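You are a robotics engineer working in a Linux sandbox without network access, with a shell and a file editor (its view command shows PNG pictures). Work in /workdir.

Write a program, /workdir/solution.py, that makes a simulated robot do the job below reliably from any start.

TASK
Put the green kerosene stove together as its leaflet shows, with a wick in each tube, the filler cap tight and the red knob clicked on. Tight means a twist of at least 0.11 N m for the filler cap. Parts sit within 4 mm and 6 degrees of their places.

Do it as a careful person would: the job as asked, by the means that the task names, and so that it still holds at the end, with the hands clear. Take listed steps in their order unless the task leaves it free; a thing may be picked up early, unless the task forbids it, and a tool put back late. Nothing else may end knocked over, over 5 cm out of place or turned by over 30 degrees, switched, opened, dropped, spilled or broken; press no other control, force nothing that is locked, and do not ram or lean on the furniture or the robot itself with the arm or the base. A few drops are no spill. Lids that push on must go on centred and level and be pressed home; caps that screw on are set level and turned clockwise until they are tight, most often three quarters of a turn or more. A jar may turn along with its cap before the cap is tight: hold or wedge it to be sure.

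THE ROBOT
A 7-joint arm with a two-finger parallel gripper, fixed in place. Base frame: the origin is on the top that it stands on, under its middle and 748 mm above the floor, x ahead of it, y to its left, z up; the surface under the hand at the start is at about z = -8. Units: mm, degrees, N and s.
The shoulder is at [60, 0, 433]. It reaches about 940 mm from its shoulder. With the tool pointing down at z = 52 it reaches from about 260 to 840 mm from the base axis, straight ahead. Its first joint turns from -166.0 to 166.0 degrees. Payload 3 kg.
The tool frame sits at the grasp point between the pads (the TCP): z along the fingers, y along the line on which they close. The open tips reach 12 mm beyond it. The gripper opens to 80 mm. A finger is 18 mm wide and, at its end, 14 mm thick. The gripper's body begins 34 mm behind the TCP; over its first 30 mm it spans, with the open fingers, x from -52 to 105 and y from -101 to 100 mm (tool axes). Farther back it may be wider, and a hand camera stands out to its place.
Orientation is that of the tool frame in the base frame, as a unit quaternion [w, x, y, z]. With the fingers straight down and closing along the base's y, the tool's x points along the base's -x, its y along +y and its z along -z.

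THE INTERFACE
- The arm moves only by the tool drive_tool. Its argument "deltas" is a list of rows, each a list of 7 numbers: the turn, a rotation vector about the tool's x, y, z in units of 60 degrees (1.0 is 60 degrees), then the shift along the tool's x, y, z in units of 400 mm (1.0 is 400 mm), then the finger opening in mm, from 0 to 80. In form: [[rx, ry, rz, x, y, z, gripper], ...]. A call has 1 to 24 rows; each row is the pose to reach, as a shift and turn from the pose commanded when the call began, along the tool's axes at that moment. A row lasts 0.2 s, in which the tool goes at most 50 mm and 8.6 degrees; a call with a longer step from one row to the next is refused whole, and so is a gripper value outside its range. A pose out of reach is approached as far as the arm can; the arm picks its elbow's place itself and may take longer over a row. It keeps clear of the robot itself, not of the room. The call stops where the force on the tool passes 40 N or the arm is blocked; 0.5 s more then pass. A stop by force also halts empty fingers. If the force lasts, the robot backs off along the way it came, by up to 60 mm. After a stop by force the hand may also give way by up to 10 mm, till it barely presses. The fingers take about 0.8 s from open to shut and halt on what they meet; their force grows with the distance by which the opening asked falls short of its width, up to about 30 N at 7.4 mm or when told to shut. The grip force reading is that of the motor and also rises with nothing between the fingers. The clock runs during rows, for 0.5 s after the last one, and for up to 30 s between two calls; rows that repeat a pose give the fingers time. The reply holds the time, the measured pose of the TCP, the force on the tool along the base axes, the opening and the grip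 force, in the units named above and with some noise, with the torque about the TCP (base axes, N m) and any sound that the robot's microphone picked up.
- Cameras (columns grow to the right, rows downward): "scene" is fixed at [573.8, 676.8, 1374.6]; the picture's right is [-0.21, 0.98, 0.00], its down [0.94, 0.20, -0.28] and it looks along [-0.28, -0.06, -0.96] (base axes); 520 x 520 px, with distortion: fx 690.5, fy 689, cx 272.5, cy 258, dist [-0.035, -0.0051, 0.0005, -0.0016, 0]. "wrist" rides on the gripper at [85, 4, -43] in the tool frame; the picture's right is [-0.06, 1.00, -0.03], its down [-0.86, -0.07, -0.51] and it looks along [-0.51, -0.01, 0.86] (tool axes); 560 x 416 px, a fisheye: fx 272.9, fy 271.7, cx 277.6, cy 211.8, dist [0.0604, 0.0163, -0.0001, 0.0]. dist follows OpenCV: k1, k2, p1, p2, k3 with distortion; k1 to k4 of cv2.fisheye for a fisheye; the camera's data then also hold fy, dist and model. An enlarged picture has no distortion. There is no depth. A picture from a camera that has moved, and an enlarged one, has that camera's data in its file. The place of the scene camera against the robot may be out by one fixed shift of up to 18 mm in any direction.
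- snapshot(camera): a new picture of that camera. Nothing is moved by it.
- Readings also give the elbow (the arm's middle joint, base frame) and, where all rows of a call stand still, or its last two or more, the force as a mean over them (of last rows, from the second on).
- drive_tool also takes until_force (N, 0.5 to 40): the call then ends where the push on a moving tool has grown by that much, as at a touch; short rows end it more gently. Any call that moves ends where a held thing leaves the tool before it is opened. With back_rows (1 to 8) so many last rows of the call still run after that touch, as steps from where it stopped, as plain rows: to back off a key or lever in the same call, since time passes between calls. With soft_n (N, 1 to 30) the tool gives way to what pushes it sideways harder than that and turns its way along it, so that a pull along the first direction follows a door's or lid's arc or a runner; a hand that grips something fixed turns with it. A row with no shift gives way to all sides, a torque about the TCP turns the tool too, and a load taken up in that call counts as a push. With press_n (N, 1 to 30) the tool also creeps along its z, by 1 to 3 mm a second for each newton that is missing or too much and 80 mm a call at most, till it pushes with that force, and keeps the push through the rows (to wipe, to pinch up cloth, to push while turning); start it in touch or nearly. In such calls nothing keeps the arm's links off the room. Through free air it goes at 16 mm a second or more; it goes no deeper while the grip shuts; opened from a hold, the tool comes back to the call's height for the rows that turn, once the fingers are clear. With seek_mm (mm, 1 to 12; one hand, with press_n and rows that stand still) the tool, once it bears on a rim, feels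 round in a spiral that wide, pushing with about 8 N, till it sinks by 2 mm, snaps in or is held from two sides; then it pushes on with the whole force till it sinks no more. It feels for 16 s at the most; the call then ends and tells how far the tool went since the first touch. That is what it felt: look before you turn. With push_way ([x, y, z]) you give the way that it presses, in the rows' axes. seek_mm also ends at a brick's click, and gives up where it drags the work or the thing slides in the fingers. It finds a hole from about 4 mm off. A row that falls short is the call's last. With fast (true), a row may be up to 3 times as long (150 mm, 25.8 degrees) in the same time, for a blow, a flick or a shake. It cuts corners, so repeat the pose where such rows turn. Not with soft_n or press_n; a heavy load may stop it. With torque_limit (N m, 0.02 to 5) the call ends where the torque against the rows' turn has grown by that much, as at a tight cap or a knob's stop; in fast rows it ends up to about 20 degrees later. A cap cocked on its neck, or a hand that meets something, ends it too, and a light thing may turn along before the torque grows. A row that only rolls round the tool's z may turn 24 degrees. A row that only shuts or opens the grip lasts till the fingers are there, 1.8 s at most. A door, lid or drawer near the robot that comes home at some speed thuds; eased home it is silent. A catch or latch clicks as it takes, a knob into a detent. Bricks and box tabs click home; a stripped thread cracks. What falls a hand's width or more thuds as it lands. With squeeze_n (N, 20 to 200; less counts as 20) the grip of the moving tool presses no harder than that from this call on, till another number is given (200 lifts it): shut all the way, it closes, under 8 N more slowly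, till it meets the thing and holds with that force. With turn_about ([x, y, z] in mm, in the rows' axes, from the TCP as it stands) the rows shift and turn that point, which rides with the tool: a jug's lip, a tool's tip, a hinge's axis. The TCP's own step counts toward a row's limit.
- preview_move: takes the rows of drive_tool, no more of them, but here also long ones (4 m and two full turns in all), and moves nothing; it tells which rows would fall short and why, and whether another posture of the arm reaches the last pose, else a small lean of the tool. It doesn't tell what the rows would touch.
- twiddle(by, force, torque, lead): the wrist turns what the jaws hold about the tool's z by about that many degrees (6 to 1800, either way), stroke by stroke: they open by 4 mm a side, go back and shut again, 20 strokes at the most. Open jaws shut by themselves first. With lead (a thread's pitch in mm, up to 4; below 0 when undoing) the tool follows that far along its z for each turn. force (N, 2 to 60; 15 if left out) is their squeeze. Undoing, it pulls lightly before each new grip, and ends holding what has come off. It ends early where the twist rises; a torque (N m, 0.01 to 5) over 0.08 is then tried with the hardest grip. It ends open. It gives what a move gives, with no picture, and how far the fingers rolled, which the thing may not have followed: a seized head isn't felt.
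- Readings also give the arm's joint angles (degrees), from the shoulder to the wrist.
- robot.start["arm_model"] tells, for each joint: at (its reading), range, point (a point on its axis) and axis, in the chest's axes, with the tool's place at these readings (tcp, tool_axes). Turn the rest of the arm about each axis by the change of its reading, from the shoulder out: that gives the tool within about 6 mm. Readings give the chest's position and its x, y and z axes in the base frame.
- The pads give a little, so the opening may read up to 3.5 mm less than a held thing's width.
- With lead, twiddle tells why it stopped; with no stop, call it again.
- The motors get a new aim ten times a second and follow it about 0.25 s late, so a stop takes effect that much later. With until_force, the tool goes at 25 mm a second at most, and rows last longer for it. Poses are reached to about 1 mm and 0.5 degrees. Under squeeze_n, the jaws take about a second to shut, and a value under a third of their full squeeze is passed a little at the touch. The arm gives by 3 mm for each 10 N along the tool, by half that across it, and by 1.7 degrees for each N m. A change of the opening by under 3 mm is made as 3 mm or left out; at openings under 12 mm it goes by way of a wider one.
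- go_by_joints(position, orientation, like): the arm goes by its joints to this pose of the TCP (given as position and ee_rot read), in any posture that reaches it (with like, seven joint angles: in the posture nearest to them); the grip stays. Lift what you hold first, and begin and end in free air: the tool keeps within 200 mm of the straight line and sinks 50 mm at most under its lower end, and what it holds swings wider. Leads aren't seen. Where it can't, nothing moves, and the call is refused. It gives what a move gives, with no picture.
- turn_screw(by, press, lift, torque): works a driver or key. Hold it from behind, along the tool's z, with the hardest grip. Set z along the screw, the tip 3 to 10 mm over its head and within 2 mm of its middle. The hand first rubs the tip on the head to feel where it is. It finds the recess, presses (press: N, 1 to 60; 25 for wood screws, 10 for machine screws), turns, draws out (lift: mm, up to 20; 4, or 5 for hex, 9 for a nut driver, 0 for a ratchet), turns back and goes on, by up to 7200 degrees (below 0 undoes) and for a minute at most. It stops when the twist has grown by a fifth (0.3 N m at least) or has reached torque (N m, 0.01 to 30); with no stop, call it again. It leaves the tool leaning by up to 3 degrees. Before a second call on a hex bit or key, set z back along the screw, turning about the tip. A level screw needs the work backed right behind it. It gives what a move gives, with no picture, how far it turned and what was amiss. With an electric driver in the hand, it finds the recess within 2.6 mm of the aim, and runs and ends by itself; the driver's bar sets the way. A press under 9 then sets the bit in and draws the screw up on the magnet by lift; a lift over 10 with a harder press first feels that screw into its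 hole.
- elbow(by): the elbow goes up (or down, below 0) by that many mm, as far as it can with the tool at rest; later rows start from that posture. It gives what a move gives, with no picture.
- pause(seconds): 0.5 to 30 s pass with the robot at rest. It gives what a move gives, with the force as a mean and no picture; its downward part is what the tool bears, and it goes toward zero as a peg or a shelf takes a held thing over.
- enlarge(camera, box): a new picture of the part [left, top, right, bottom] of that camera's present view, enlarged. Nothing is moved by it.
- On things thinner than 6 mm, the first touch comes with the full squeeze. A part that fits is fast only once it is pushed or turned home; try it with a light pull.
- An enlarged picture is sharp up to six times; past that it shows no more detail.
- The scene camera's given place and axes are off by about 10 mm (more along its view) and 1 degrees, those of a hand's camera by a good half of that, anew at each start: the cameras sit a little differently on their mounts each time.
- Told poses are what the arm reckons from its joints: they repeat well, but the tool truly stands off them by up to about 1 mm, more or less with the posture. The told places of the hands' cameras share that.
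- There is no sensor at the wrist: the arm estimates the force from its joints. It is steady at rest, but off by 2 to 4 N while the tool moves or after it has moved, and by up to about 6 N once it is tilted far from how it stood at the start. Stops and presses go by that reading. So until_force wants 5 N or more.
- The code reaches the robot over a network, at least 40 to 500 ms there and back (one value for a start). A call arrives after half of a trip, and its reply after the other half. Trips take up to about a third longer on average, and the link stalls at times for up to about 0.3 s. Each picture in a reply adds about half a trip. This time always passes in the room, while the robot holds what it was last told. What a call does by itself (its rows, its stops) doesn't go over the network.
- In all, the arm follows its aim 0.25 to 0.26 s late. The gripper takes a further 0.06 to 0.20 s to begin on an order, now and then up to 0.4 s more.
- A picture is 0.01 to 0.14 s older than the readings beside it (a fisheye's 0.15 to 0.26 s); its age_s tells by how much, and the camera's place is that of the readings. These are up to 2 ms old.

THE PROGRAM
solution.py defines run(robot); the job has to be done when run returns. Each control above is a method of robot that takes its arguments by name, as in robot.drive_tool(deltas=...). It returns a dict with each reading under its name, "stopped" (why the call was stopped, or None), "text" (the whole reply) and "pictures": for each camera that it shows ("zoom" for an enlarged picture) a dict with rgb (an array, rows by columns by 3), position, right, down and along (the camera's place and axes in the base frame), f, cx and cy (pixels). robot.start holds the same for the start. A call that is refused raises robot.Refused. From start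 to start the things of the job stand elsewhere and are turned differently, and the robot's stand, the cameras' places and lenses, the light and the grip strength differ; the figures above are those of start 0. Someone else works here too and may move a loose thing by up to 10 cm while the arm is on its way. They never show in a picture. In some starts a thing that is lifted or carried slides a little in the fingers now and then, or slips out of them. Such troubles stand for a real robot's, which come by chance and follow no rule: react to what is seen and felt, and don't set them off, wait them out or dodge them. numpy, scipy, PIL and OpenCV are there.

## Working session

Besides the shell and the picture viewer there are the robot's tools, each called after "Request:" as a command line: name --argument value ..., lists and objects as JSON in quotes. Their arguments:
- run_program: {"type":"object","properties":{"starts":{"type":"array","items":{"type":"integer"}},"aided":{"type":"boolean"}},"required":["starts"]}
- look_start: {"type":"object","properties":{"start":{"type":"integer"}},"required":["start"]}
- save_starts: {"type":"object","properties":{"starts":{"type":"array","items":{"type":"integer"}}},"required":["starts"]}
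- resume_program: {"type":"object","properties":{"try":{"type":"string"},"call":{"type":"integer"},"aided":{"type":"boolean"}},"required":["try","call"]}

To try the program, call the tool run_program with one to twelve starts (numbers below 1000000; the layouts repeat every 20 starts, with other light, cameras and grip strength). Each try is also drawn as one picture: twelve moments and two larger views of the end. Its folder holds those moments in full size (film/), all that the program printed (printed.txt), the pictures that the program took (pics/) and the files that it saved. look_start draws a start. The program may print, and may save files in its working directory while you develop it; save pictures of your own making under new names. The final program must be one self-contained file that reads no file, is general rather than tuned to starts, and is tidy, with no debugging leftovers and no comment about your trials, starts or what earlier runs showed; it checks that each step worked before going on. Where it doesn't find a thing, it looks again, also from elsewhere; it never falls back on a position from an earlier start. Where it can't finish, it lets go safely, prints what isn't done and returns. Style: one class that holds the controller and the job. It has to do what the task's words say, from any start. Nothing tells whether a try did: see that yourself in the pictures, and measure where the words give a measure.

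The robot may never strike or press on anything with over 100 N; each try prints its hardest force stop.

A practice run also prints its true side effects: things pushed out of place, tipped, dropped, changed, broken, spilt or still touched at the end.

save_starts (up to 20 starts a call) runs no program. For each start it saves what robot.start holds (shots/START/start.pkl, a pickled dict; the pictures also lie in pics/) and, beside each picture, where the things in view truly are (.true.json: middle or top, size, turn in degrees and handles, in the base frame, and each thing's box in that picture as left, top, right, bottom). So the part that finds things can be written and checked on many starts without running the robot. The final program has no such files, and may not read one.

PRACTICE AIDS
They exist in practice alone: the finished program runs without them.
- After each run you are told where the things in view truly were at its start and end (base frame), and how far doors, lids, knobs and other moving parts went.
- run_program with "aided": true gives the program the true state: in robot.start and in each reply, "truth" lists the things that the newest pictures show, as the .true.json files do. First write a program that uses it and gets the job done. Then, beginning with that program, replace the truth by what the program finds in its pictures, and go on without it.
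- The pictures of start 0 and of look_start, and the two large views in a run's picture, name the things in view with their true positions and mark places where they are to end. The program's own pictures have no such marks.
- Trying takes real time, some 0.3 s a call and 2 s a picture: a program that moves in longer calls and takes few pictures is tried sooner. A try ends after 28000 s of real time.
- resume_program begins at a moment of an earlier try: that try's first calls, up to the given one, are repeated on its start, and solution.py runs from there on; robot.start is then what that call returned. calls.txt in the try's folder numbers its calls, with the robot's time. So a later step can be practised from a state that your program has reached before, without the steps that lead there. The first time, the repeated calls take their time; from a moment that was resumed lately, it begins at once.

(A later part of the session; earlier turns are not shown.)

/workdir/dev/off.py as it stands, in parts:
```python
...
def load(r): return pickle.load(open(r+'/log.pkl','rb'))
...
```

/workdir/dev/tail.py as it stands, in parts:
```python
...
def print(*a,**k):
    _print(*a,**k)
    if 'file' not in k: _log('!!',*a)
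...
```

```bash
cd /workdir && sed -n 1,330p src/3_job.py
```

```text
# ---------------------------------------------------------------- the controller and the job

class StoveJob:
    """Drives the arm and assembles the stove. A step that goes wrong raises RuntimeError and is tried again."""

    def __init__(self, robot):
        self.robot = robot
        self.reply = self.tool = self.aim = None
        self.clicked = False
        self.note(robot.start)
        self.opening = 80.0
        self.lens = robot.snapshot(camera="wrist")["pictures"]["wrist"]
        self.mount = inv(self.tool) @ camera_pose(self.lens)
        self.fix = np.eye(4)
        self.scale = 1.0
        self.table = 0.0
        self.tank = None
        self.fitted = []
        self.loose = []
        self.load = None
        self.clutter = np.zeros((0, 3))
        self.blocked = []

    # ------------------------------------------------------------ moving

    def note(self, reply):
        self.reply = reply
        self.tool = frame(reply["position"])
        self.tool[:3, :3] = Rotation.from_quat(np.roll(reply["ee_rot"], -1)).as_matrix()
        self.aim = self.tool
        self.clicked |= bool(re.search("heard:.*(snap|click)", reply.get("text", "")))

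    def drive(self, poses, **options):
        """One call through these poses. Rows count from the commanded pose, which self.aim keeps track of."""
        changes = [inv(self.aim) @ pose for pose in poses]
        rows = [np.r_[turn_of(change) / 60, change[:3, 3] / 400, self.opening].tolist() for change in changes]
        self.note(self.robot.drive_tool(deltas=rows, **options))
        miss = inv(poses[-1]) @ self.tool
        if not self.reply["stopped"] and "press_n" not in options and norm(miss[:3, 3]) < 8 and norm(turn_of(miss)) < 3:
            self.aim = poses[-1] @ frame(0.35 * miss[:3, 3], 0.35 * turn_of(miss))
        if self.load and self.reply["finger_gap"] < 0.4 * self.load.gap:
            self.load = None
            raise RuntimeError("it slipped out of the fingers")

    def follow(self, poses, **options):
        """Goes through the poses and tells whether it got to the last."""
        for first in range(0, len(poses), 23):
            leg = poses[first:first + 23]
            self.drive(leg + leg[-1:], **options)
            if self.reply["stopped"] or apart(leg[-1], self.tool) > 8:
                return False
        return True

    def move(self, goal, step=40, **options):
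        return self.follow(path(self.aim, goal, step), **options)

    def feel(self, goal, step=10):
        """Goes slowly to the goal, ending at a touch that is felt twice; tells whether it got there."""
        touched = None
        while not self.move(goal, step, until_force=6):
            if touched is not None and apart(touched, goal) < apart(self.tool, goal) + 1.5:
                return False
            touched, step = self.tool, min(step, 2.5)
        return True

    def settle(self, goal):
        for _ in range(3):
            if norm(goal[:2, 3] - self.tool[:2, 3]) > 0.5:
                self.move(goal, 5)

    def grip(self, squeeze=200):
        """Shuts the fingers and tells how wide they stay."""
        self.opening = 0.0
        for _ in range(3):
            self.drive([self.aim], squeeze_n=squeeze)
            if not self.reply["stopped"]:
                break
        return self.reply["finger_gap"]

    def release(self):
        self.opening, self.load = min(80.0, self.reply["finger_gap"] + 8), None
        for _ in range(3):
            self.drive([self.aim])
            if not self.reply["stopped"]:
                break

    def obstacles(self, without=None):
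        """The tops of all that is known to stand around."""
        plate = ground_grid((-170, -170), (171, 171), 20).reshape(-1, 2)
        tops = [self.clutter, np.c_[plate, np.full(len(plate), 45)], circle(SHOULDER[:2], 85, 290, 40)]
        tops += [hull_of(part.model, part.pose) for part in self.loose if part is not without]
        return np.vstack(tops + [hull_of(self.stove(), self.tank)])

    def nearby(self, pose, without=None):
        tops = self.obstacles(without)
        points = columns(tops[norm(tops[:, :2] - pose[:2, 3], axis=1) < 280], pose[2, 3] - 25)
        return points[np.unique(np.round(points / 5), axis=0, return_index=True)[1]]

    def route(self, goal):
        """Poses over all obstacles to the goal, or to as low over it as is clear. A load is carried low."""
        if self.tank is None:
            return path(self.aim, at_least(goal, 300), 35)
        spread, margin, least = (22, 12, 30) if self.load else (45, 25, 150)
        below = skyline(self.obstacles(), spread)
        poses, heights = [self.aim] + path(self.aim, goal, 20), []
        for pose in poses:
            points = [box_points(*box, 15) for box in finger_boxes(self.reply["finger_gap"]) + body_boxes(pose)]
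            points = carry(pose, np.vstack(points + ([hull_of(self.load.model, self.load.held)] if self.load else [])))
            heights.append(pose[2, 3] + (np.maximum(below(points) + margin, self.table + least) - points[:, 2]).max())
        heights[0], heights[-1] = max(heights[0], self.aim[2, 3]), max(heights[-1], goal[2, 3])
        steps = np.abs(np.subtract.outer(range(len(poses)), range(len(poses))))
        heights = (heights - 20 * np.maximum(steps - 1, 0)).max(1)
        poses = [raised(pose, height - pose[2, 3]) for pose, height in zip(poses, heights)]
        return path(self.aim, poses[0], 25) + poses[1:]

    def rise(self, by):
        self.move(raised(self.aim, by), 10)

    def fly(self, goal):
        """Goes along the route to the goal, after raising an elbow that has sunk to one side."""
        for _ in range(3):
            if not self.load and abs(polar(1, azimuth(self.tool[:3, 3]) + 90) @ (self.reply["elbow"] - SHOULDER)[:2]) > 90:
                self.note(self.robot.elbow(by=300))
        if not self.follow(self.route(goal)) and (self.reply["stopped"] or not self.follow(self.route(goal))):
            self.blocked.append(goal)
            raise RuntimeError("the hand was stopped on its way")

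    def lower(self, goal):
        if not self.feel(goal):
            raise RuntimeError("the hand met something on its way down")

    # ------------------------------------------------------------ looking

    def stove(self):
        return model_of("tank", self.scale, self.fitted)

    def look(self, point=None, radius=95):
        """A view from the wrist, enlarged around the point where that shows more."""
        half = np.inf
        if point is not None:
            eye = SimpleNamespace(lens=self.lens, pose=self.tool @ self.mount @ self.fix)
            half = self.lens["f"] * np.arctan(radius / norm(point - eye.pose[:3, 3]))
        if half < 165:
            middle = np.clip(project(eye, point), half, np.array(self.lens["rgb"].shape[1::-1]) - half)
            box = [int(edge) for edge in np.r_[middle - half, middle + half]]
            view = make_view(self.robot.enlarge(camera="wrist", box=box)["pictures"]["zoom"], self.fix)
        else:
            view = make_view(self.robot.snapshot(camera="wrist")["pictures"]["wrist"], self.fix)
        view.tool = view.told @ inv(self.mount)
        blank_hand(view, view.tool, self.reply["finger_gap"])
        return view

    def overview(self, around, radius):
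        """A wide view from high over the work."""
        slant = np.degrees(np.arctan2(520 - radius, 540) - np.arctan2(-self.mount[0, 2], self.mount[2, 2]))
        eye = np.r_[SHOULDER[:2] + polar(radius, around), 540]
        if self.tool[2, 3] < 400:
            self.move(at_least(self.aim, 420))
        self.move(downward(eye, around, slant) @ frame(-self.mount[:3, 3]))
        return self.look()

    def facing(self, point, heading, distance, pitch=0.0, roll=0.0):
        """The tool's pose from which its camera sees the point well clear of the fingers."""
        sight = distance * np.array([-np.sin(np.radians(26)), 0, np.cos(np.radians(26))])
        return downward(point, heading, pitch, roll) @ frame(-sight - self.mount[:3, 3])

    def inspect(self, model, pose, elsewhere=False):
        """A close view of what is expected at the pose, from a side where little hides it."""
        hull = hull_of(model, pose)
        middle = (hull.min(0) + hull.max(0)) / 2
        radius = max(95, 10 + norm(hull - middle, axis=1).max())
        screens = [(part.model, part.pose) for part in self.loose if apart(part.pose, pose) > 15]
        screens += [(self.stove(), self.tank)] * (model.shape != "tank")
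        options = []
        for heading, pitch in product(heading_of(self.tool) + np.arange(0, 360, 20), (0, -25, -50)):
            tool = self.facing(middle, heading, max(2.1 * radius, (self.table + 250 - middle[2]) / 0.9), pitch)
            eye = SimpleNamespace(pose=tool @ self.mount)
            if reachable(tool):
                covered = sum(hidden(eye, hull, *screen).mean() for screen in screens)
                options.append((covered + (elsewhere and apart(eye.pose, self.tool @ self.mount) < 110) - pitch / 100
                                + (abs(wrist_turn(tool)) + abs(wrist_turn(tool) - wrist_turn(self.tool))) / 1200, tool))
        if not options:
            raise RuntimeError("it can't be looked at")
        self.fly(min(options, key=lambda option: option[0])[1])
        view = self.look(middle, radius)
        view.screens = screens
        return view

    def calibrate(self):
        """Finds the tank, and by it the stove's size, the table's height and the camera mount's error."""
        start = azimuth(self.tool[:3, 3])
        for around in np.clip(start + np.array([0, 30, -30, 70, -70]), -120, 120):
            view = self.overview(around, 500)
            grid = ground_grid(view.pose[:2, 3] - 500, view.pose[:2, 3] + 500, 2.5)
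            hints = [hint for size in np.arange(0.88, 1.12, 0.025)
                     for hint in peaks(rim_map([view], grid, rims_of(model_of("tank", size), -5)), grid, 100, 2)
                     if has_colour(view, model_of("tank", size), frame(np.r_[hint[1], -5]))]
            if hints and self.measure_tank(max(hints, key=lambda hint: hint[0])[1]):
                return
        raise RuntimeError("the tank was not found")

    def measure_tank(self, near):
        views, sightings = [], []
        for turn, distance, pitch, roll in ((0, 330, -15, 0), (-80, 230, 0, 0), (0, 230, -22, -22),
                                            (0, 230, -22, 22), (95, 230, 0, 0), (0, 230, 0, 0)):
            middle = np.r_[near, 80]
            self.move(self.facing(middle, azimuth(middle) + turn, distance, pitch, roll))
            view = self.look(middle, 105)
            sighting = spot_bare_tank(view, near)
            if sighting[2] > 0.65:
                views.append(view)
                sightings.append(sighting)
                near = sightings[0][0][:2, 3]
            elif not views:
                return False
        fix, tank, scale, stray = solve_mount(views, sightings)
        if len(views) < 5 or stray > 1.5:
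            return False
        self.fix, self.tank, self.scale, self.table = fix, tank, scale, tank[2, 3]
        return True

    def track_tank(self, view, give=1.5):
        """Follows the tank, which slides easily."""
        pose = refine([view], self.stove(), self.tank, (give, give, 0, 0, 0, give / 1.5), reaches=(6, 4, 2.5, 2))
        if support(view, self.stove(), pose) < 0.42:
            found = spot(view, self.stove(), self.tank[:3, 3], 120)
            if not found or found[0][1] < 0.55:
                raise RuntimeError("the tank isn't where it was")
            pose = found[0][0]
        self.tank = pose

    def wanted(self, kind):
        """How many parts of this kind are still to be found."""
        known = [k for k, _ in self.fitted] + [part.kind for part in self.loose + [self.load] if part]
        return [k for k, _ in STEPS].count(kind) - known.count(kind)

    def survey(self, wide=False):
        """Looks over the whole work place for the loose parts and for whatever else stands there."""
        turns = np.arange(-90, 80, 9) if wide else np.arange(-70, 51, 10)
        views = [self.overview(azimuth(self.tank[:3, 3]) + turn, (440, 540)[k % 2]) for k, turn in enumerate(turns)]
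        grid = ground_grid(self.tank[:2, 3] - 640, self.tank[:2, 3] + 640, 2.0)
        tops = self.clutter = relief(views, grid, self.table)
        self.loose = []
        self.track_tank(self.inspect(self.stove(), self.tank))
        for kind in ("stand", "shield", "outer", "inner", "wick", "spreader", "knob", "cap"):
            if self.wanted(kind):
                self.find(kind, views, grid)
        for model, pose in [(part.model, part.pose) for part in self.loose] + [(self.stove(), self.tank)]:
            tops = tops[norm(tops[:, :2] - pose[:2, 3], axis=1) > rims_of(model, 0)[0][0] + 14]
        self.clutter = tops

    def find(self, kind, views, grid):
        """Has a close look at each place where the wide views suggest a part of this kind."""
        model = model_of("stored wick" if kind == "wick" else kind, self.scale)
        level = self.table + HOLDER_FLOOR * self.scale * (kind == "wick")
        hints = []
        for score, place in peaks(rim_map(views, grid, rims_of(model, level)), grid, 15, 12):
            pose = frame(np.r_[place, level])
            nearest = sorted(views, key=lambda view: apart(view.pose, pose))[:4]
            aside = min(abs(azimuth(view.pose[:3, 3]) - azimuth(place)) for view in views)
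            if 150 < norm(place - SHOULDER[:2]) < 920 and aside < 8 and not self.taken(pose):
                hints.append((score + np.mean([match(view, model, pose, [pose])[0] + has_colour(view, model, pose) / 2
                                               for view in nearest]), pose))
        for _, hint in sorted(hints, key=lambda hint: -hint[0])[:3 + self.wanted(kind)]:
            for elsewhere in (False, True):
                if not self.wanted(kind) or self.taken(hint):
                    break
                try:
                    view = self.inspect(model, hint, elsewhere)
                except RuntimeError:
                    continue
                for pose, quality in spot(view, model, hint[:3, 3], *((100, 12) if kind == "wick" else (20, 2))):
                    if quality > 0.72 and self.wanted(kind) and not self.taken(pose):
                        self.loose.append(SimpleNamespace(kind=kind, model=model, pose=pose))

    def taken(self, pose):
        return apart(pose, self.tank) < 105 * self.scale or any(apart(pose, part.pose) < 15 for part in self.loose)

    # ------------------------------------------------------------ picking up

    def plan_grip(self, part):
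        """The grip on a standing part that leaves the hand the most room, as (cost, pose of the tool)."""
        hold = GRASPS[part.kind]
        middle = part.pose @ frame((0, 0, hold.tips * self.scale))
        points = self.nearby(middle, part)
        headings = bearing(part.pose[:, 0]) + np.arange(0, 360, 60 if part.kind == "stand" else 10)
        options = []
        for pitch in (0, 8, -8, 15, -15, 22, -22, 29, -29):
            for (k, heading), side in product(enumerate(headings), (-1, 1) if hold.aside else (1,)):
                if part.kind == "stand" and side != (-1, 1)[k % 2]:
                    continue
                offset = np.r_[polar(side * hold.aside * self.scale, heading + 90), polar(1, abs(pitch)) @ (12, 6)]
                tool = downward(middle[:3, 3] + offset, heading, pitch)
                if reachable(tool):
                    options.append((self.strain(tool, hold.width * self.scale + 15, points) + abs(pitch) / 4, tool))
        if not options:
            raise RuntimeError("it is out of reach")
        return min(options, key=lambda option: option[0])

    def strain(self, tool, opening, points):
        """A cost for how awkward a pose of the hand is, or has proved to be."""
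        failed = sum(apart(tool, other) < 60 and norm(turn_of(inv(other) @ tool)) < 35 for other in self.blocked)
        return crowding(tool, opening, points, self.table) + (wrist_turn(tool) / 90) ** 2 + 6 * failed

    def pick(self, kind):
        parts = [part for part in self.loose if part.kind == kind]
        if not parts:
            raise RuntimeError("it was not found")
        (_, grip), part = min([(self.plan_grip(part), part) for part in parts], key=lambda plan: plan[0][0])
        hold, held = GRASPS[kind], inv(grip) @ part.pose
        self.opening = hold.width * self.scale + 15
        self.fly(raised(grip, 90))
        self.confirm(part)
        self.lower(raised(part.pose @ inv(held), 40))
        self.confirm(part)
        self.lower(part.pose @ inv(held))
        gap = self.grip()
        if not max(0.25, hold.width * self.scale - 4) < gap < hold.width * self.scale + 2.5:
            raise RuntimeError("the fingers did not close on it")
        self.loose = [other for other in self.loose if other is not part]
        self.load = SimpleNamespace(kind=kind, model=model_of("held wick" if kind == "wick" else kind, self.scale),
                                    gap=gap, origin=part, held=inv(self.tool) @ part.pose)
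        self.load.held[1, 3] = held[1, 3]
        self.rise(30)

    def confirm(self, part):
        """Makes sure that a part still stands where it was seen."""
        hull = hull_of(part.model, part.pose)
```

```bash
cd /workdir && sed -n 331,700p src/3_job.py
```

```text
        view = self.look(hull.mean(0), max(95, 1.4 * rims_of(part.model, 0)[0][0]))
        view.screens = [(other.model, other.pose) for other in self.loose if other is not part]
        view.screens.append((self.stove(), self.tank))
        pose = refine([view], part.model, part.pose, (0.6, 0.6, 0, 0, 0, 0.5 * (part.kind == "stand")),
                      reaches=(6, 4, 2.5))
        if support(view, part.model, pose) < 0.5:
            raise RuntimeError("it isn't where it was")
        part.pose = pose

    # ------------------------------------------------------------ putting on

    def track_load(self, view):
        """Finds how the part sits between the fingers, where it may have slid or swung."""
        play = 1 if self.load.kind == "wick" else 5
        trials = [view.tool @ frame((x, 0, z), (0, swing, 0)) @ self.load.held
                  for x, z, swing in product(range(-play, play + 1), range(-4, 10), range(-15, 16))]
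        pose, _ = refit(view, self.load.model, view.tool @ self.load.held, trials,
                        (play / 6, 0.3, 1, 0.7, 1.5, 0.7), view.tool)
        self.load.held = inv(view.tool) @ pose

    def plan_turn(self, seat):
        """By how much the part is best turned on its seat, for the hand's sake."""
        points, options = self.nearby(seat), []
        for turn in range(0, 360, 120 if self.load.kind == "stand" else 10):
            tool = seat @ spin(turn) @ inv(self.load.held)
            options.append((self.strain(tool, self.load.gap + 10, points) - 100 * reachable(tool)
                            + abs(wrist_turn(tool) - wrist_turn(self.tool)) / 180, turn))
        return min(options)[1]

    def seat_pose(self, seat):
        return self.tank @ frame(self.scale * np.array(seat))

    def seated_tool(self, seat, turn):
        """Where the tool stands when what it holds is on its seat."""
        return self.seat_pose(seat) @ spin(turn) @ inv(self.load.held)

    def lowest(self, tool, kind):
        """The tool's pose, raised as far as is needed to keep the finger tips off the stove."""
        tips = carry(tool, [(-9, 0, 12), (9, 0, 12)])[:, 2].min()
        return raised(tool, max(0, self.table + GRASPS[kind].floor * self.scale - tips))

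    def line_up(self, give):
        view = self.look()
        self.track_load(view)
        view.screens = [(self.load.model, view.tool @ self.load.held)]
        self.track_tank(view, give)

    def place(self, kind, seat):
        """Lowers what the hand holds into its seat and lets it go there."""
        clear, guided = self.scale * np.array(ENTRIES[kind])
        turn = self.plan_turn(self.seat_pose(seat))
        self.fly(self.seated_tool(seat, turn))
        self.line_up(1.5)
        self.move(at_least(self.seated_tool(seat, turn), self.aim[2, 3]), 10)
        self.lower(raised(self.seated_tool(seat, turn), clear))
        self.line_up(0.3)
        goal = self.seated_tool(seat, turn)
        self.settle(raised(goal, clear))
        self.clicked = False
        if not self.feel(self.lowest(raised(goal, -1), kind), 2.5) and self.tool[2, 3] > goal[2, 3] + guided:
            self.drive([self.aim] * 3, press_n=8, seek_mm=3, push_way=(-self.aim[2, :3]).tolist())
            if self.tool[2, 3] > goal[2, 3] + guided:
                raise RuntimeError("it did not go down into its seat")
        self.release()
        self.rise(25)

    def put_back(self):
        """Sets what the hand holds down where it came from."""
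        part = self.load.origin
        self.fly(part.pose @ inv(self.load.held))
        self.track_load(self.look())
        self.feel(part.pose @ inv(self.load.held), 4)
        self.release()
        self.loose.append(part)
        self.rise(25)

    def press(self, point, forces):
        """Presses on a point with the shut fingers, harder and harder until something clicks."""
        place = point + (0, 0, 12)
        points = self.nearby(frame(place))
        tool = min((downward(place, heading) for heading in range(0, 360, 10)),
                   key=lambda pose: self.strain(pose, 0, points) - 100 * reachable(pose))
        self.fly(tool)
        self.opening = 0.0
        self.lower(raised(tool, 6))
        self.feel(raised(tool, -1), 2)
        for force in forces:
            if not self.clicked:
                self.drive([self.aim] * 8, press_n=force)
        self.rise(35)

    def plan_strokes(self, place):
        """The heading from which the hand can turn clockwise about this place, and by how much."""
        points = self.nearby(frame(place))
        headings = azimuth(place) + 45 + np.arange(140, -121, -10)
        costs = [self.strain(downward(place, heading), 38 * self.scale, points) for heading in headings]
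        _, first, count = min((max(costs[first:first + count + 1]) - count / 2, first, count)
                              for count in range(3, 13) for first in range(len(headings) - count))
        return headings[first], 10 * count

    def twist(self):
        """Tries the cap with a short turn. Its twist is the torque that goes when the fingers open."""
        self.grip(24)
        self.drive([self.aim @ spin(angle) for angle in (2, 4, 6)])
        held = self.reply["ft_torque"][2]
        self.release()
        return held - self.reply["ft_torque"][2]

    def tighten(self, seat):
        """Screws the cap down in strokes that leave the hand room, until it is measured to be tight."""
        place = carry(self.seat_pose(seat), (0, 0, 12 + 10 * self.scale))
        heading, stroke = self.plan_strokes(place)
        opening = GRASPS["cap"].width * self.scale + 9
        self.fly(downward(place, heading))
        self.opening = opening
        self.lower(downward(place + (0, 0, 3), heading))
        for turn in range(0, 1440, stroke):
            self.opening = opening
            self.drive([self.aim])
            if not self.move(downward(place + (0, 0, max(0, 3 - turn / 180)), heading)):
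                break
            self.note(self.robot.twiddle(by=stroke, force=20, torque=1.45 * TIGHT, lead=2))
            if "twist" in (self.reply["stopped"] or ""):
                if any(self.twist() > 1.2 * TIGHT for _ in range(6)):
                    return
            elif self.reply["stopped"]:
                break
        raise RuntimeError("it did not get tight")

    def locate(self, kind, seat):
        """Looks for the part on or over its seat; gives its pose, or None."""
        model = model_of(kind, self.scale)
        view = self.inspect(model, self.seat_pose(seat))
        view.screens[-1] = (model, self.seat_pose(seat))
        self.track_tank(view)
        view.screens[-1] = (self.stove(), self.tank)
        leans = [0] if kind == "wick" else range(-8, 9, 2)
        trials = [self.seat_pose(seat) @ frame((0, 0, height), (a, b, 0))
                  for height, a, b in product(range(0, ENTRIES[kind][0], 2), leans, leans)]
        pose, quality = refit(view, model, self.seat_pose(seat), trials, (0.5, 0.5, 1, 1, 1, 0))
        return pose if quality > 0.55 else None

    def is_home(self, pose, seat):
        return pose is not None and apart(pose, self.seat_pose(seat)) < 2.5 and tilt_of(pose) < 4

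    def secure(self, kind, seat, pose):
        """Tightens, clicks or nudges a part that is in its seat, and tells whether it is home then."""
        if kind == "cap":
            self.tighten(seat)
        elif kind == "knob":
            self.press(carry(pose, (0, 0, 17.8 * self.scale)), (14, 22, 30, 30))
            if not self.clicked:
                raise RuntimeError("it did not click")
        elif self.is_home(pose, seat):
            return True
        else:
            self.clicked = False
            self.press(max(hull_of(model_of(kind, self.scale), pose), key=lambda point: point[2]), (6,))
        return self.is_home(self.locate(kind, seat), seat)

    # ------------------------------------------------------------ the job

    def withdraw(self):
        """Gets the hand up and clear, after a setback or at the end."""
        self.blocked.append(self.tool)
        for _ in range(3):
            try:
                if not self.load and self.opening < 1:
                    self.release()
                self.rise(30)
                return self.fly(self.aim)
            except RuntimeError as why:
                print(f"While drawing back: {why}")

    def fit(self, kind, seat):
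        """One step of the leaflet."""
        for attempt in range(4):
            try:
                pose = self.locate(kind, seat) if attempt and not self.load else None
                if pose is None:
                    if not self.load:
                        if attempt:
                            self.survey(wide=attempt > 1)
                        self.pick(kind)
                    self.place(kind, seat)
                    pose = self.locate(kind, seat)
                if pose is None or not self.secure(kind, seat, pose):
                    raise RuntimeError("it does not sit on its seat")
                return self.fitted.append((kind, seat))
            except (RuntimeError, self.robot.Refused) as why:
                print(f"{NAMES[kind]}: {why}")
                self.withdraw()
        raise RuntimeError(f"the {NAMES[kind]} could not be put on")

    def assemble(self):
        try:
            self.calibrate()
            self.survey()
            for kind, seat in STEPS:
                self.fit(kind, seat)
            print("The stove is put together.")
        except (RuntimeError, self.robot.Refused) as why:
            print(f"Stopped: {why}. Not done:", ", ".join(NAMES[kind] for kind, _ in STEPS[len(self.fitted):]))
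            if self.load:
                self.put_back()
        self.withdraw()


def run(robot):
    StoveJob(robot).assemble()
```

```bash
cd /workdir && cat dev/tail.py && cat dev/mk.sh dev/sm.sh dev/ed.py && cat dev/pv.py && cat dev/t_s.py && cat dev/off.py && ls runs | tail -20 && ls dev
```

```text
# ================================================================ development harness
import pickle, traceback, time, sys
np.set_printoptions(precision=1, suppress=True, linewidth=200)
_NM={'cap':'filler cap','knob':'wick knob','spreader':'flame spreader','stand':'pot stand','shield':'heat shield','outer':'outer flame sleeve','inner':'inner flame sleeve','wick':'stove wick','stored wick':'stove wick','tank':'stove tank'}
_L=SimpleNamespace(f=None,pics=[],job=None,n=0,t=0)
def _log(*a):
    print(*a,file=_L.f,flush=True)
def _who(n=3):
    f=sys._getframe(2); out=[]
    while f:
        if isinstance(f.f_locals.get('self'),StoveJob) and f.f_code.co_name not in('drive','assemble','fit','look','move') and f.f_code.co_name[0] not in '<_': out.append(f.f_code.co_name)
        f=f.f_back
    return '<'.join(out[:n])
class _Proxy:
    def __init__(s,r): s.r=r; s.start=r.start; s.Refused=r.Refused
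    def __getattr__(s,name):
        def call(**k):
            _L.n+=1
            r=getattr(s.r,name)(**k)
            if name in('snapshot','enlarge'):
                p=list(r['pictures'].values())[0]; p['idx']=len(_L.pics); p['truth']=r.get('truth'); j=_L.job
                q=dict(p); q['rgb']=cv2.imencode('.png',p['rgb'])[1]
                _L.pics.append(dict(pic=q,who=_who(),fits=[],call=_L.n,state=pickle.dumps({a:b for a,b in vars(j).items() if a not in('robot','lens','reply','clutter','views')}) if j else None,gap=j and j.reply['finger_gap']))
            elif 'position' in r:
                ex=[l[:330] for l in r['text'].split('\n') if not l.startswith(('time','position','ee_rot','contact_f','ft_t','finger_','joint','elbow','chest','mean f','stops so'))]
                ex=[e[:60] if e.startswith('stopped in row') and 'force on the tool' in e else e for e in ex]
                T=frame(); T[:3,:3]=Rotation.from_quat(np.roll(r['ee_rot'],-1)).as_matrix()
                _log('%d t%.0f'%(_L.n,r['time']),_who(),name if name!='drive_tool' else '',np.array(r['position']),'h%.0f'%heading_of(T),'F',np.array(r['contact_force']),'Mz',r['ft_torque'][2],'g',r['finger_gap'],r['finger_force'],'el%.0f,%.0f'%(r['elbow'][2],np.dot(np.array(r['elbow'][:2])-SHOULDER[:2],polar(1,azimuth(np.array(r['position']))+90))),'j%.0f,%.0f,%.0f,%.0f'%tuple(np.array(r['joint angles'])[[0,1,2,6]]),*ex,*(['STOP='+str(r['stopped'])[:25]] if name=='twiddle' else []))
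            else: _log(_L.n,name,r['text'][:400])
            return r
        return call
_support=support
def support(view,model,pose,*a,**k):
    q=_support(view,model,pose,*a,**k); i=view.lens.get('idx')
    if sys._getframe(1).f_code.co_name=='<lambda>' or i is None: return q
    _L.pics[i]['fits'].append((model,pose,q,list(view.screens)))
    top=max(d.high for d in SHAPES[model.shape]) if model.shape!='stand' else 143
    c=carry(pose,[0,0,top/2*model.scale]); T=[t for t in view.lens.get('truth') or [] if t['name']==_NM.get(model.shape)]
    e=''
    if T:
        t=min(T,key=lambda t:norm(c-t['centre'])); e='err %s tilt %s'%(c-t['centre'],t['tilt'])+(' yaw %.1f'%(wrap(3*(bearing(pose[:,0])-t['yaw']))/3) if model.shape in('tank','stand') else '')
    x=''
    if 'track_load' in _who():
        d=inv(view.tool)@pose@inv(_L.job.load.held); x='slide %s %s'%(d[:3,3],turn_of(d))
    _log('   #%d'%i,_who(2),model.shape,'%.2f'%q,pose[:3,3],'tilt %.1f'%tilt_of(pose),'yaw %.1f'%bearing(pose[:,0]) if model.shape in('tank','stand') else '',e,x)
    return q
_print=print
def print(*a,**k):
    _print(*a,**k)
    if 'file' not in k: _log('!!',*a)
def _wrapm(name,fmt):
    f=getattr(StoveJob,name)
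    def _g(self,*a,**k):
        r=f(self,*a,**k); _log('  >',name,fmt(self,r,*a)); return r
    setattr(StoveJob,name,_g)
_wrapm('plan_grip',lambda j,r,p,*a:'%s cost %.1f turn %.0f tilt %.0f'%(p.kind,r[0],wrist_turn(r[1]),180-tilt_of(r[1])))
_wrapm('twist',lambda j,r:'%.2f'%r)
_wrapm('plan_strokes',lambda j,r,p:'%s cost %s'%(r,np.array([crowding(downward(p,r[0]-k),38*j.scale,j.nearby(frame(p)),j.table) for k in range(0,r[1]+1,10)])))
_wrapm('plan_turn',lambda j,r,s:'cost %.1f'%crowding(s@spin(r)@inv(j.load.held),j.load.gap+10,j.nearby(s),j.table))
_wrapm('measure_tank',lambda j,r,*a:'%s s %.3f table %.1f'%(r,j.scale,j.table))
def run(robot):
    _L.f=open('dev.txt','w'); t0=time.time()
    try:
        _L.job=StoveJob(_Proxy(robot))
        _main(_L.job)
    except Exception:
        print(traceback.format_exc()[-700:])
    finally:
        pickle.dump(dict(pics=_L.pics,clutter=_L.job.clutter,lens=_L.job.lens),open('log.pkl','wb'))
        _log('real',time.time()-t0,'cpu',time.process_time())
def _main(j): j.assemble()
#!/bin/sh
# mk.sh [extra.py]: solution.py with the dev harness;  mk.sh final: clean
cd /workdir
if [ "$1" = final ]; then cat src/[0-9]*.py > solution.py; else cat src/[0-9]*.py dev/tail.py $@ > solution.py; fi
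python -m pyflakes solution.py 2>/dev/null | grep -v "redefinition" ; python -c "import ast;ast.parse(open('solution.py').read())"; wc -l solution.py
#!/bin/sh
# sm.sh RUN_prefix pattern [B] [A]: compact grep in the logs
grep -n -B${3:-0} -A${4:-0} -- "$2" runs/$1*/dev.txt | sed 's/^runs.[0-9]*_start//; s/.dev.txt//; s/ el[0-9][-0-9,]* j[-0-9,]*//; s/: the force on the tool changed.*/ TOUCH/; s/  */ /g' | cut -c1-${W:-170}
import re
def sub(f,a,b):
    p='/workdir/src/'+{1:'1_head.py',2:'2_vision.py',3:'3_job.py'}[f]; s=open(p).read()
    assert s.count(a)==1,(s.count(a),a); open(p,'w').write(s.replace(a,b))
def fn(f,name,new):
    """replace a function/method by new text (may hold several defs, or be empty)"""
    p='/workdir/src/'+{1:'1_head.py',2:'2_vision.py',3:'3_job.py'}[f]; s=open(p).read(); import ast
    n=[n for top in ast.parse(s).body for n in ([top]+(top.body if isinstance(top,ast.ClassDef) else [])) if isinstance(n,ast.FunctionDef) and n.name==name]; assert len(n)==1,name
    n=n[0]; L=s.split('\n'); a=min([n.lineno]+[d.lineno for d in n.decorator_list])-1; b=n.end_lineno
    if not new.strip():
        while b<len(L)-1 and not L[b].strip(): b+=1
    L[a:b]=new.strip('\n').split('\n') if new.strip() else []; open(p,'w').write('\n'.join(L))
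# pv.py RUN cols idx... : logged pictures with the fitted outlines (env S, O, RAW=1, ALL=1, C=crop half size about the fit)
from off import *
def rundir(run): return run if os.path.exists(run) else sorted(glob.glob(f'runs/{run}*'))[-1]
def getview(l):
    p=dict(l['pic']); p['rgb']=cv2.imdecode(p['rgb'],1); st=SimpleNamespace(**pickle.loads(l['state'])) if l['state'] else None
    v=make_view(p,st.fix if st else np.eye(4))
    if st: v.tool=v.told@inv(st.mount); blank_hand(v,v.tool,l['gap'])
    return v,st
if __name__=='__main__':
    ims=[]; L=None
    for a in [sys.argv[1]+':']+sys.argv[3:]:
        if a.endswith(':'): L=load(rundir(a[:-1]))['pics']; continue
        i=int(a); l=L[i]; v,st=getview(l); k=float(os.environ.get('K',1))
        im=cv2.resize(v.lens['rgb'][...,::-1],None,fx=k,fy=k,interpolation=cv2.INTER_CUBIC)
        best={}
        for n,f in enumerate(l['fits']):
            key=n if os.environ.get('ALL') else f[0].shape
            if key not in best or f[2]>best[key][2]: best[key]=f
        for (m,p,q,sc),col in zip(best.values(),[(255,255,0),(255,0,255),(0,255,255)]*20):
            v.screens=sc; pts=outline(m,p,v)[0]
            if not os.environ.get('RAW') and len(pts):
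                for u in project(v,carry(p,pts)): cv2.circle(im,tuple(np.round(((u+.5)*k-.5)*16).astype(int).tolist()),12,col,-1,cv2.LINE_AA,4)
        if os.environ.get('C') and best:
            m,p=list(best.values())[0][:2]; h=int(int(os.environ['C'])*k); u=project(v,hull_of(m,p)).mean(0)*k
            im=cv2.getRectSubPix(im,(2*h,2*h),(float(round(u[0]))+.5,float(round(u[1]))+.5))
        cv2.putText(im,'%d %s %s'%(i,l['who'][:14],' '.join('%.2f'%f[2] for f in best.values())),(4,16),0,0.55,(0,255,255),2); ims.append(im)
    mont(ims,int(sys.argv[2]),os.environ.get('O','v/a.png'),float(os.environ.get('S',1)))
from pv import *
def surveys(run):
    L=load(rundir(run))['pics']; out=[]; cur=[]
    for l in L+[dict(who='')]:
        if l['who'].startswith('overview<survey'): cur.append(l)
        elif cur: out.append(cur); cur=[]
    return out
if __name__=='__main__':
  ims=[]
  for run,n,kind,true in (('018_start22',0,'inner',(-130,790)),('018_start30',1,'stand',(290,476))):
    S=surveys(run)[n]; views=[getview(l)[0] for l in S]; st=getview(S[0])[1]
    grid=ground_grid(st.tank[:2,3]-640,st.tank[:2,3]+640,2.0); m=model_of(kind,st.scale)
    sc=rim_map(views,grid,rims_of(m,st.table))
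    for s,p in peaks(sc,grid,15,6):
        pose=frame(np.r_[p,st.table]); near=sorted(views,key=lambda v:apart(v.pose,pose))[:4]
        print(kind,round(s,2),p,np.array([match(v,m,pose,[pose])[0] for v in near]))
    print('true',sc[norm(grid-true,axis=2)<6].max())
    pose=frame(np.r_[true,st.table]); v=min(views,key=lambda v:apart(v.pose,pose)); ims.append(cv2.resize(v.lens['rgb'][...,::-1],None,fx=1.3,fy=1.3))
  mont(ims,2)
import pickle,glob,sys,time,os
os.environ.setdefault('OMP_NUM_THREADS','1'); os.environ.setdefault('OPENBLAS_NUM_THREADS','1')
for f in sorted(glob.glob('/workdir/src/[0-9]*.py')): exec(compile(open(f).read(),f,'exec'))
np.set_printoptions(precision=2,suppress=True,linewidth=170)
RUNS=sorted(glob.glob('runs/011_*')+glob.glob('runs/012_*'))
NM={'cap':'filler cap','knob':'wick knob','spreader':'flame spreader','stand':'pot stand','shield':'heat shield','outer':'outer flame sleeve','inner':'inner flame sleeve','wick':'stove wick','tank':'stove tank'}
def load(r): return pickle.load(open(r+'/log.pkl','rb'))
def overlay(view,model,pose,im=None,col=(255,255,0)):
    if im is None: im=np.ascontiguousarray(view.lens['rgb'][...,::-1])
    for u in project(view,carry(pose,outline(model,pose,view)[0])): cv2.circle(im,tuple(np.round(u*16).astype(int).tolist()),14,col,-1,cv2.LINE_AA,4)
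    return im
def mont(ims,cols,out='v/a.png',s=1):
    h=max(i.shape[0] for i in ims); w=max(i.shape[1] for i in ims)
    ims=[cv2.copyMakeBorder(i,0,h-i.shape[0],0,w-i.shape[1],cv2.BORDER_CONSTANT) for i in ims]
    while len(ims)%cols: ims.append(np.zeros_like(ims[0]))
    m=np.vstack([np.hstack(ims[k:k+cols]) for k in range(0,len(ims),cols)])
    cv2.imwrite(out,cv2.resize(m,None,fx=s,fy=s,interpolation=cv2.INTER_AREA))
def pmap(f,xs):
    import multiprocessing as mp
    cv2.setNumThreads(0)
    with mp.Pool(2) as p: return p.map(f,xs,1)
012_start37
012_start38
012_start39
012_start5
013_start21
013_start24
013_start30
014_start10
015_start24
016_start24
017_start21
017_start24
017_start30
017_start34
018_start21
018_start22
018_start24
018_start30
018_start34
018_start37
ba003.pkl
base.py
cal.pkl
e1.py
e2.py
e3.py
e4.py
e5.py
e6.py
e7.py
ed.py
fit0.py
g1.py
g2.py
h.py
lg.py
mk.sh
mont.py
mt.py
off.py
p1.py
p2.py
pv.py
sm.sh
src_v0
src_v1
t_cal.py
t_find.py
t_m.py
t_mv.py
t_ob.py
t_s.py
t_w.py
t_x.py
tab.py
tail.py
x1.py
x2.py
```

```bash
cd /workdir && ls shots | head -30 | tr '\n' ' '; ls shots/14 shots/14/pics; python - <<'E'
import json
d=json.load(open('shots/14/pics/000_scene.true.json'))
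d=d if isinstance(d,list) else d.get('things',d)
for t in d: print({k:v for k,v in t.items() if k not in('box',)})
E
cat dev/t_x.py | head -40; cat dev/t_w.py | head -30
```

```text
0 1 10 11 12 13 14 15 16 17 18 19 2 20 21 22 23 24 25 26 27 28 29 3 30 31 32 33 34 35 shots/14:
pics
start.pkl

shots/14/pics:
000_scene.json
000_scene.png
000_scene.true.json
000_wrist.json
000_wrist.png
000_wrist.true.json
{'name': 'stove tank', 'centre': [453.0, -123.0, 60.0], 'size': [224.0, 224.0, 121.0], 'yaw': 70.0, 'tilt': 0, 'foot_top_z': [0.0, 120.0]}
{'name': 'stove wick', 'centre': [669.0, -14.0, 34.0], 'size': [11.0, 11.0, 56.0], 'yaw': 99.0, 'tilt': 0, 'foot_top_z': [6.0, 62.0]}
{'name': 'stove wick', 'centre': [638.0, 17.0, 34.0], 'size': [11.0, 11.0, 56.0], 'yaw': 88.0, 'tilt': 0, 'foot_top_z': [6.0, 62.0]}
{'name': 'stove wick', 'centre': [700.0, 17.0, 34.0], 'size': [11.0, 11.0, 56.0], 'yaw': -6.0, 'tilt': 0, 'foot_top_z': [6.0, 62.0]}
{'name': 'stove wick', 'centre': [669.0, 48.0, 34.0], 'size': [11.0, 11.0, 56.0], 'yaw': 118.0, 'tilt': 0, 'foot_top_z': [6.0, 62.0]}
{'name': 'stove wick', 'centre': [731.0, 48.0, 34.0], 'size': [11.0, 11.0, 56.0], 'yaw': 46.0, 'tilt': 0, 'foot_top_z': [6.0, 62.0]}
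{'name': 'stove wick', 'centre': [700.0, 79.0, 34.0], 'size': [11.0, 11.0, 56.0], 'yaw': -47.0, 'tilt': 0, 'foot_top_z': [6.0, 62.0]}
{'name': 'inner flame sleeve', 'centre': [833.0, 135.0, 44.0], 'size': [48.0, 48.0, 88.0], 'yaw': -53.0, 'tilt': 0, 'foot_top_z': [0.0, 88.0]}
{'name': 'outer flame sleeve', 'centre': [730.0, 191.0, 52.0], 'size': [100.0, 98.0, 104.0], 'yaw': -71.0, 'tilt': 0, 'foot_top_z': [0.0, 104.0]}
{'name': 'flame spreader', 'centre': [382.0, -406.0, 14.0], 'size': [60.0, 60.0, 29.0], 'yaw': 61.0, 'tilt': 0, 'foot_top_z': [0.0, 29.0]}
{'name': 'heat shield', 'centre': [576.0, 100.0, 59.0], 'size': [135.0, 135.0, 119.0], 'yaw': -114.0, 'tilt': 0, 'foot_top_z': [0.0, 119.0]}
{'name': 'pot stand', 'centre': [245.0, -252.0, 74.0], 'size': [202.0, 202.0, 149.0], 'yaw': 55.0, 'tilt': 0, 'foot_top_z': [0.0, 148.0]}
{'name': 'filler cap', 'centre': [291.0, -83.0, 8.0], 'size': [31.0, 31.0, 17.0], 'yaw': 53.0, 'tilt': 0, 'foot_top_z': [0.0, 16.0]}
{'name': 'wick knob', 'centre': [436.0, -310.0, 9.0], 'size': [28.0, 28.0, 19.0], 'yaw': -137.0, 'tilt': 0, 'foot_top_z': [0.0, 18.0]}
{'name': 'plunger', 'centre': [161.0, -419.0, 64.0], 'size': [36.0, 36.0, 130.0], 'yaw': 92.0, 'tilt': 0, 'foot_top_z': [0.0, 129.0]}
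{'name': 'barrel lid', 'centre': [240.0, -443.0, 10.0], 'size': [60.0, 60.0, 20.0], 'yaw': 26.0, 'tilt': 0, 'foot_top_z': [0.0, 20.0]}
from pv import *
CAL=pickle.load(open('dev/cal.pkl','rb'))
for k in ('outer','shield','inner'):
  for r in RUNS[:9 if k=='outer' else 4]:
    D=load(r); fix,tank,s=CAL[r]
    t=D['T'][NM[k]][0]; X=np.array(t['centre'])
    v=[make_view(l['pic'],fix) for l in D['log'] if l['tag']==NM[k]][0]
    m=model_of(k,s); p0=frame(np.r_[X[:2],tank[2,3]],(0,0,t['yaw']))
    def P(x):
        A=frame((x[0],x[1],0)); A[:2,:2]=np.eye(2)*(1+x[4]/100)+np.array([[x[2],x[3]],[x[3],-x[2]]])/100; return p0@A
    best=None
    for e0 in ([0,0],[1,0],[-1,0],[0,1],[0,-1]):
        x=np.r_[0,0,e0,0.]
        for reach in(5,4,3,2,2):
            e=find_edges(v,m,P(x),reach); x=least_squares(lambda x:soft_misses(v,P(x),e),x).x
        q=support(v,m,P(x))
        if best is None or q>best[0]: best=q,x
    print(k,r[-2:],'%.2f'%best[0],best[1])
from pv import *
rows=[]
for run in ('013_start24','013_start21','013_start30'):
    L=load(rundir(run))['pics']; prev=''
    for i,l in enumerate(L):
        if 'line_up' in l['who'] and 'confirm' in prev:
            v,st=getview(l)
            if st.load.kind=='wick':
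                P=v.tool@st.load.held; s=st.scale
                eye=carry(inv(P),v.pose[:3,3]); d=unit(eye[:2])
                z=np.arange(-6,66,0.1)
                pts=np.stack([np.c_[np.tile(5.3*d+k*np.array([-d[1],d[0]]),(len(z),1)),z]*s for k in(-.7,0,.7)])
                prof=sample(v.image,project(v,carry(P,pts))).mean(0); g=norm(np.gradient(prof,axis=0),axis=1)*10
                pk=[(round(z[k],1),int(g[k])) for k in range(1,len(z)-1) if g[k]>=g[max(0,k-5):k+6].max() and g[k]>7]
                print(run,i,st.load.held[:3,3],pk)
                pts=np.array([[np.r_[5.3*d+k*np.array([-d[1],d[0]]),zz]*s for k in np.arange(-8,8,.1)] for zz in z[::-1]])
                rows.append(np.clip(sample(v.image,project(v,carry(P,pts)))*1.5,0,255).astype(np.uint8)[...,::-1].copy())
        prev=l['who']
mont(rows,len(rows))
```

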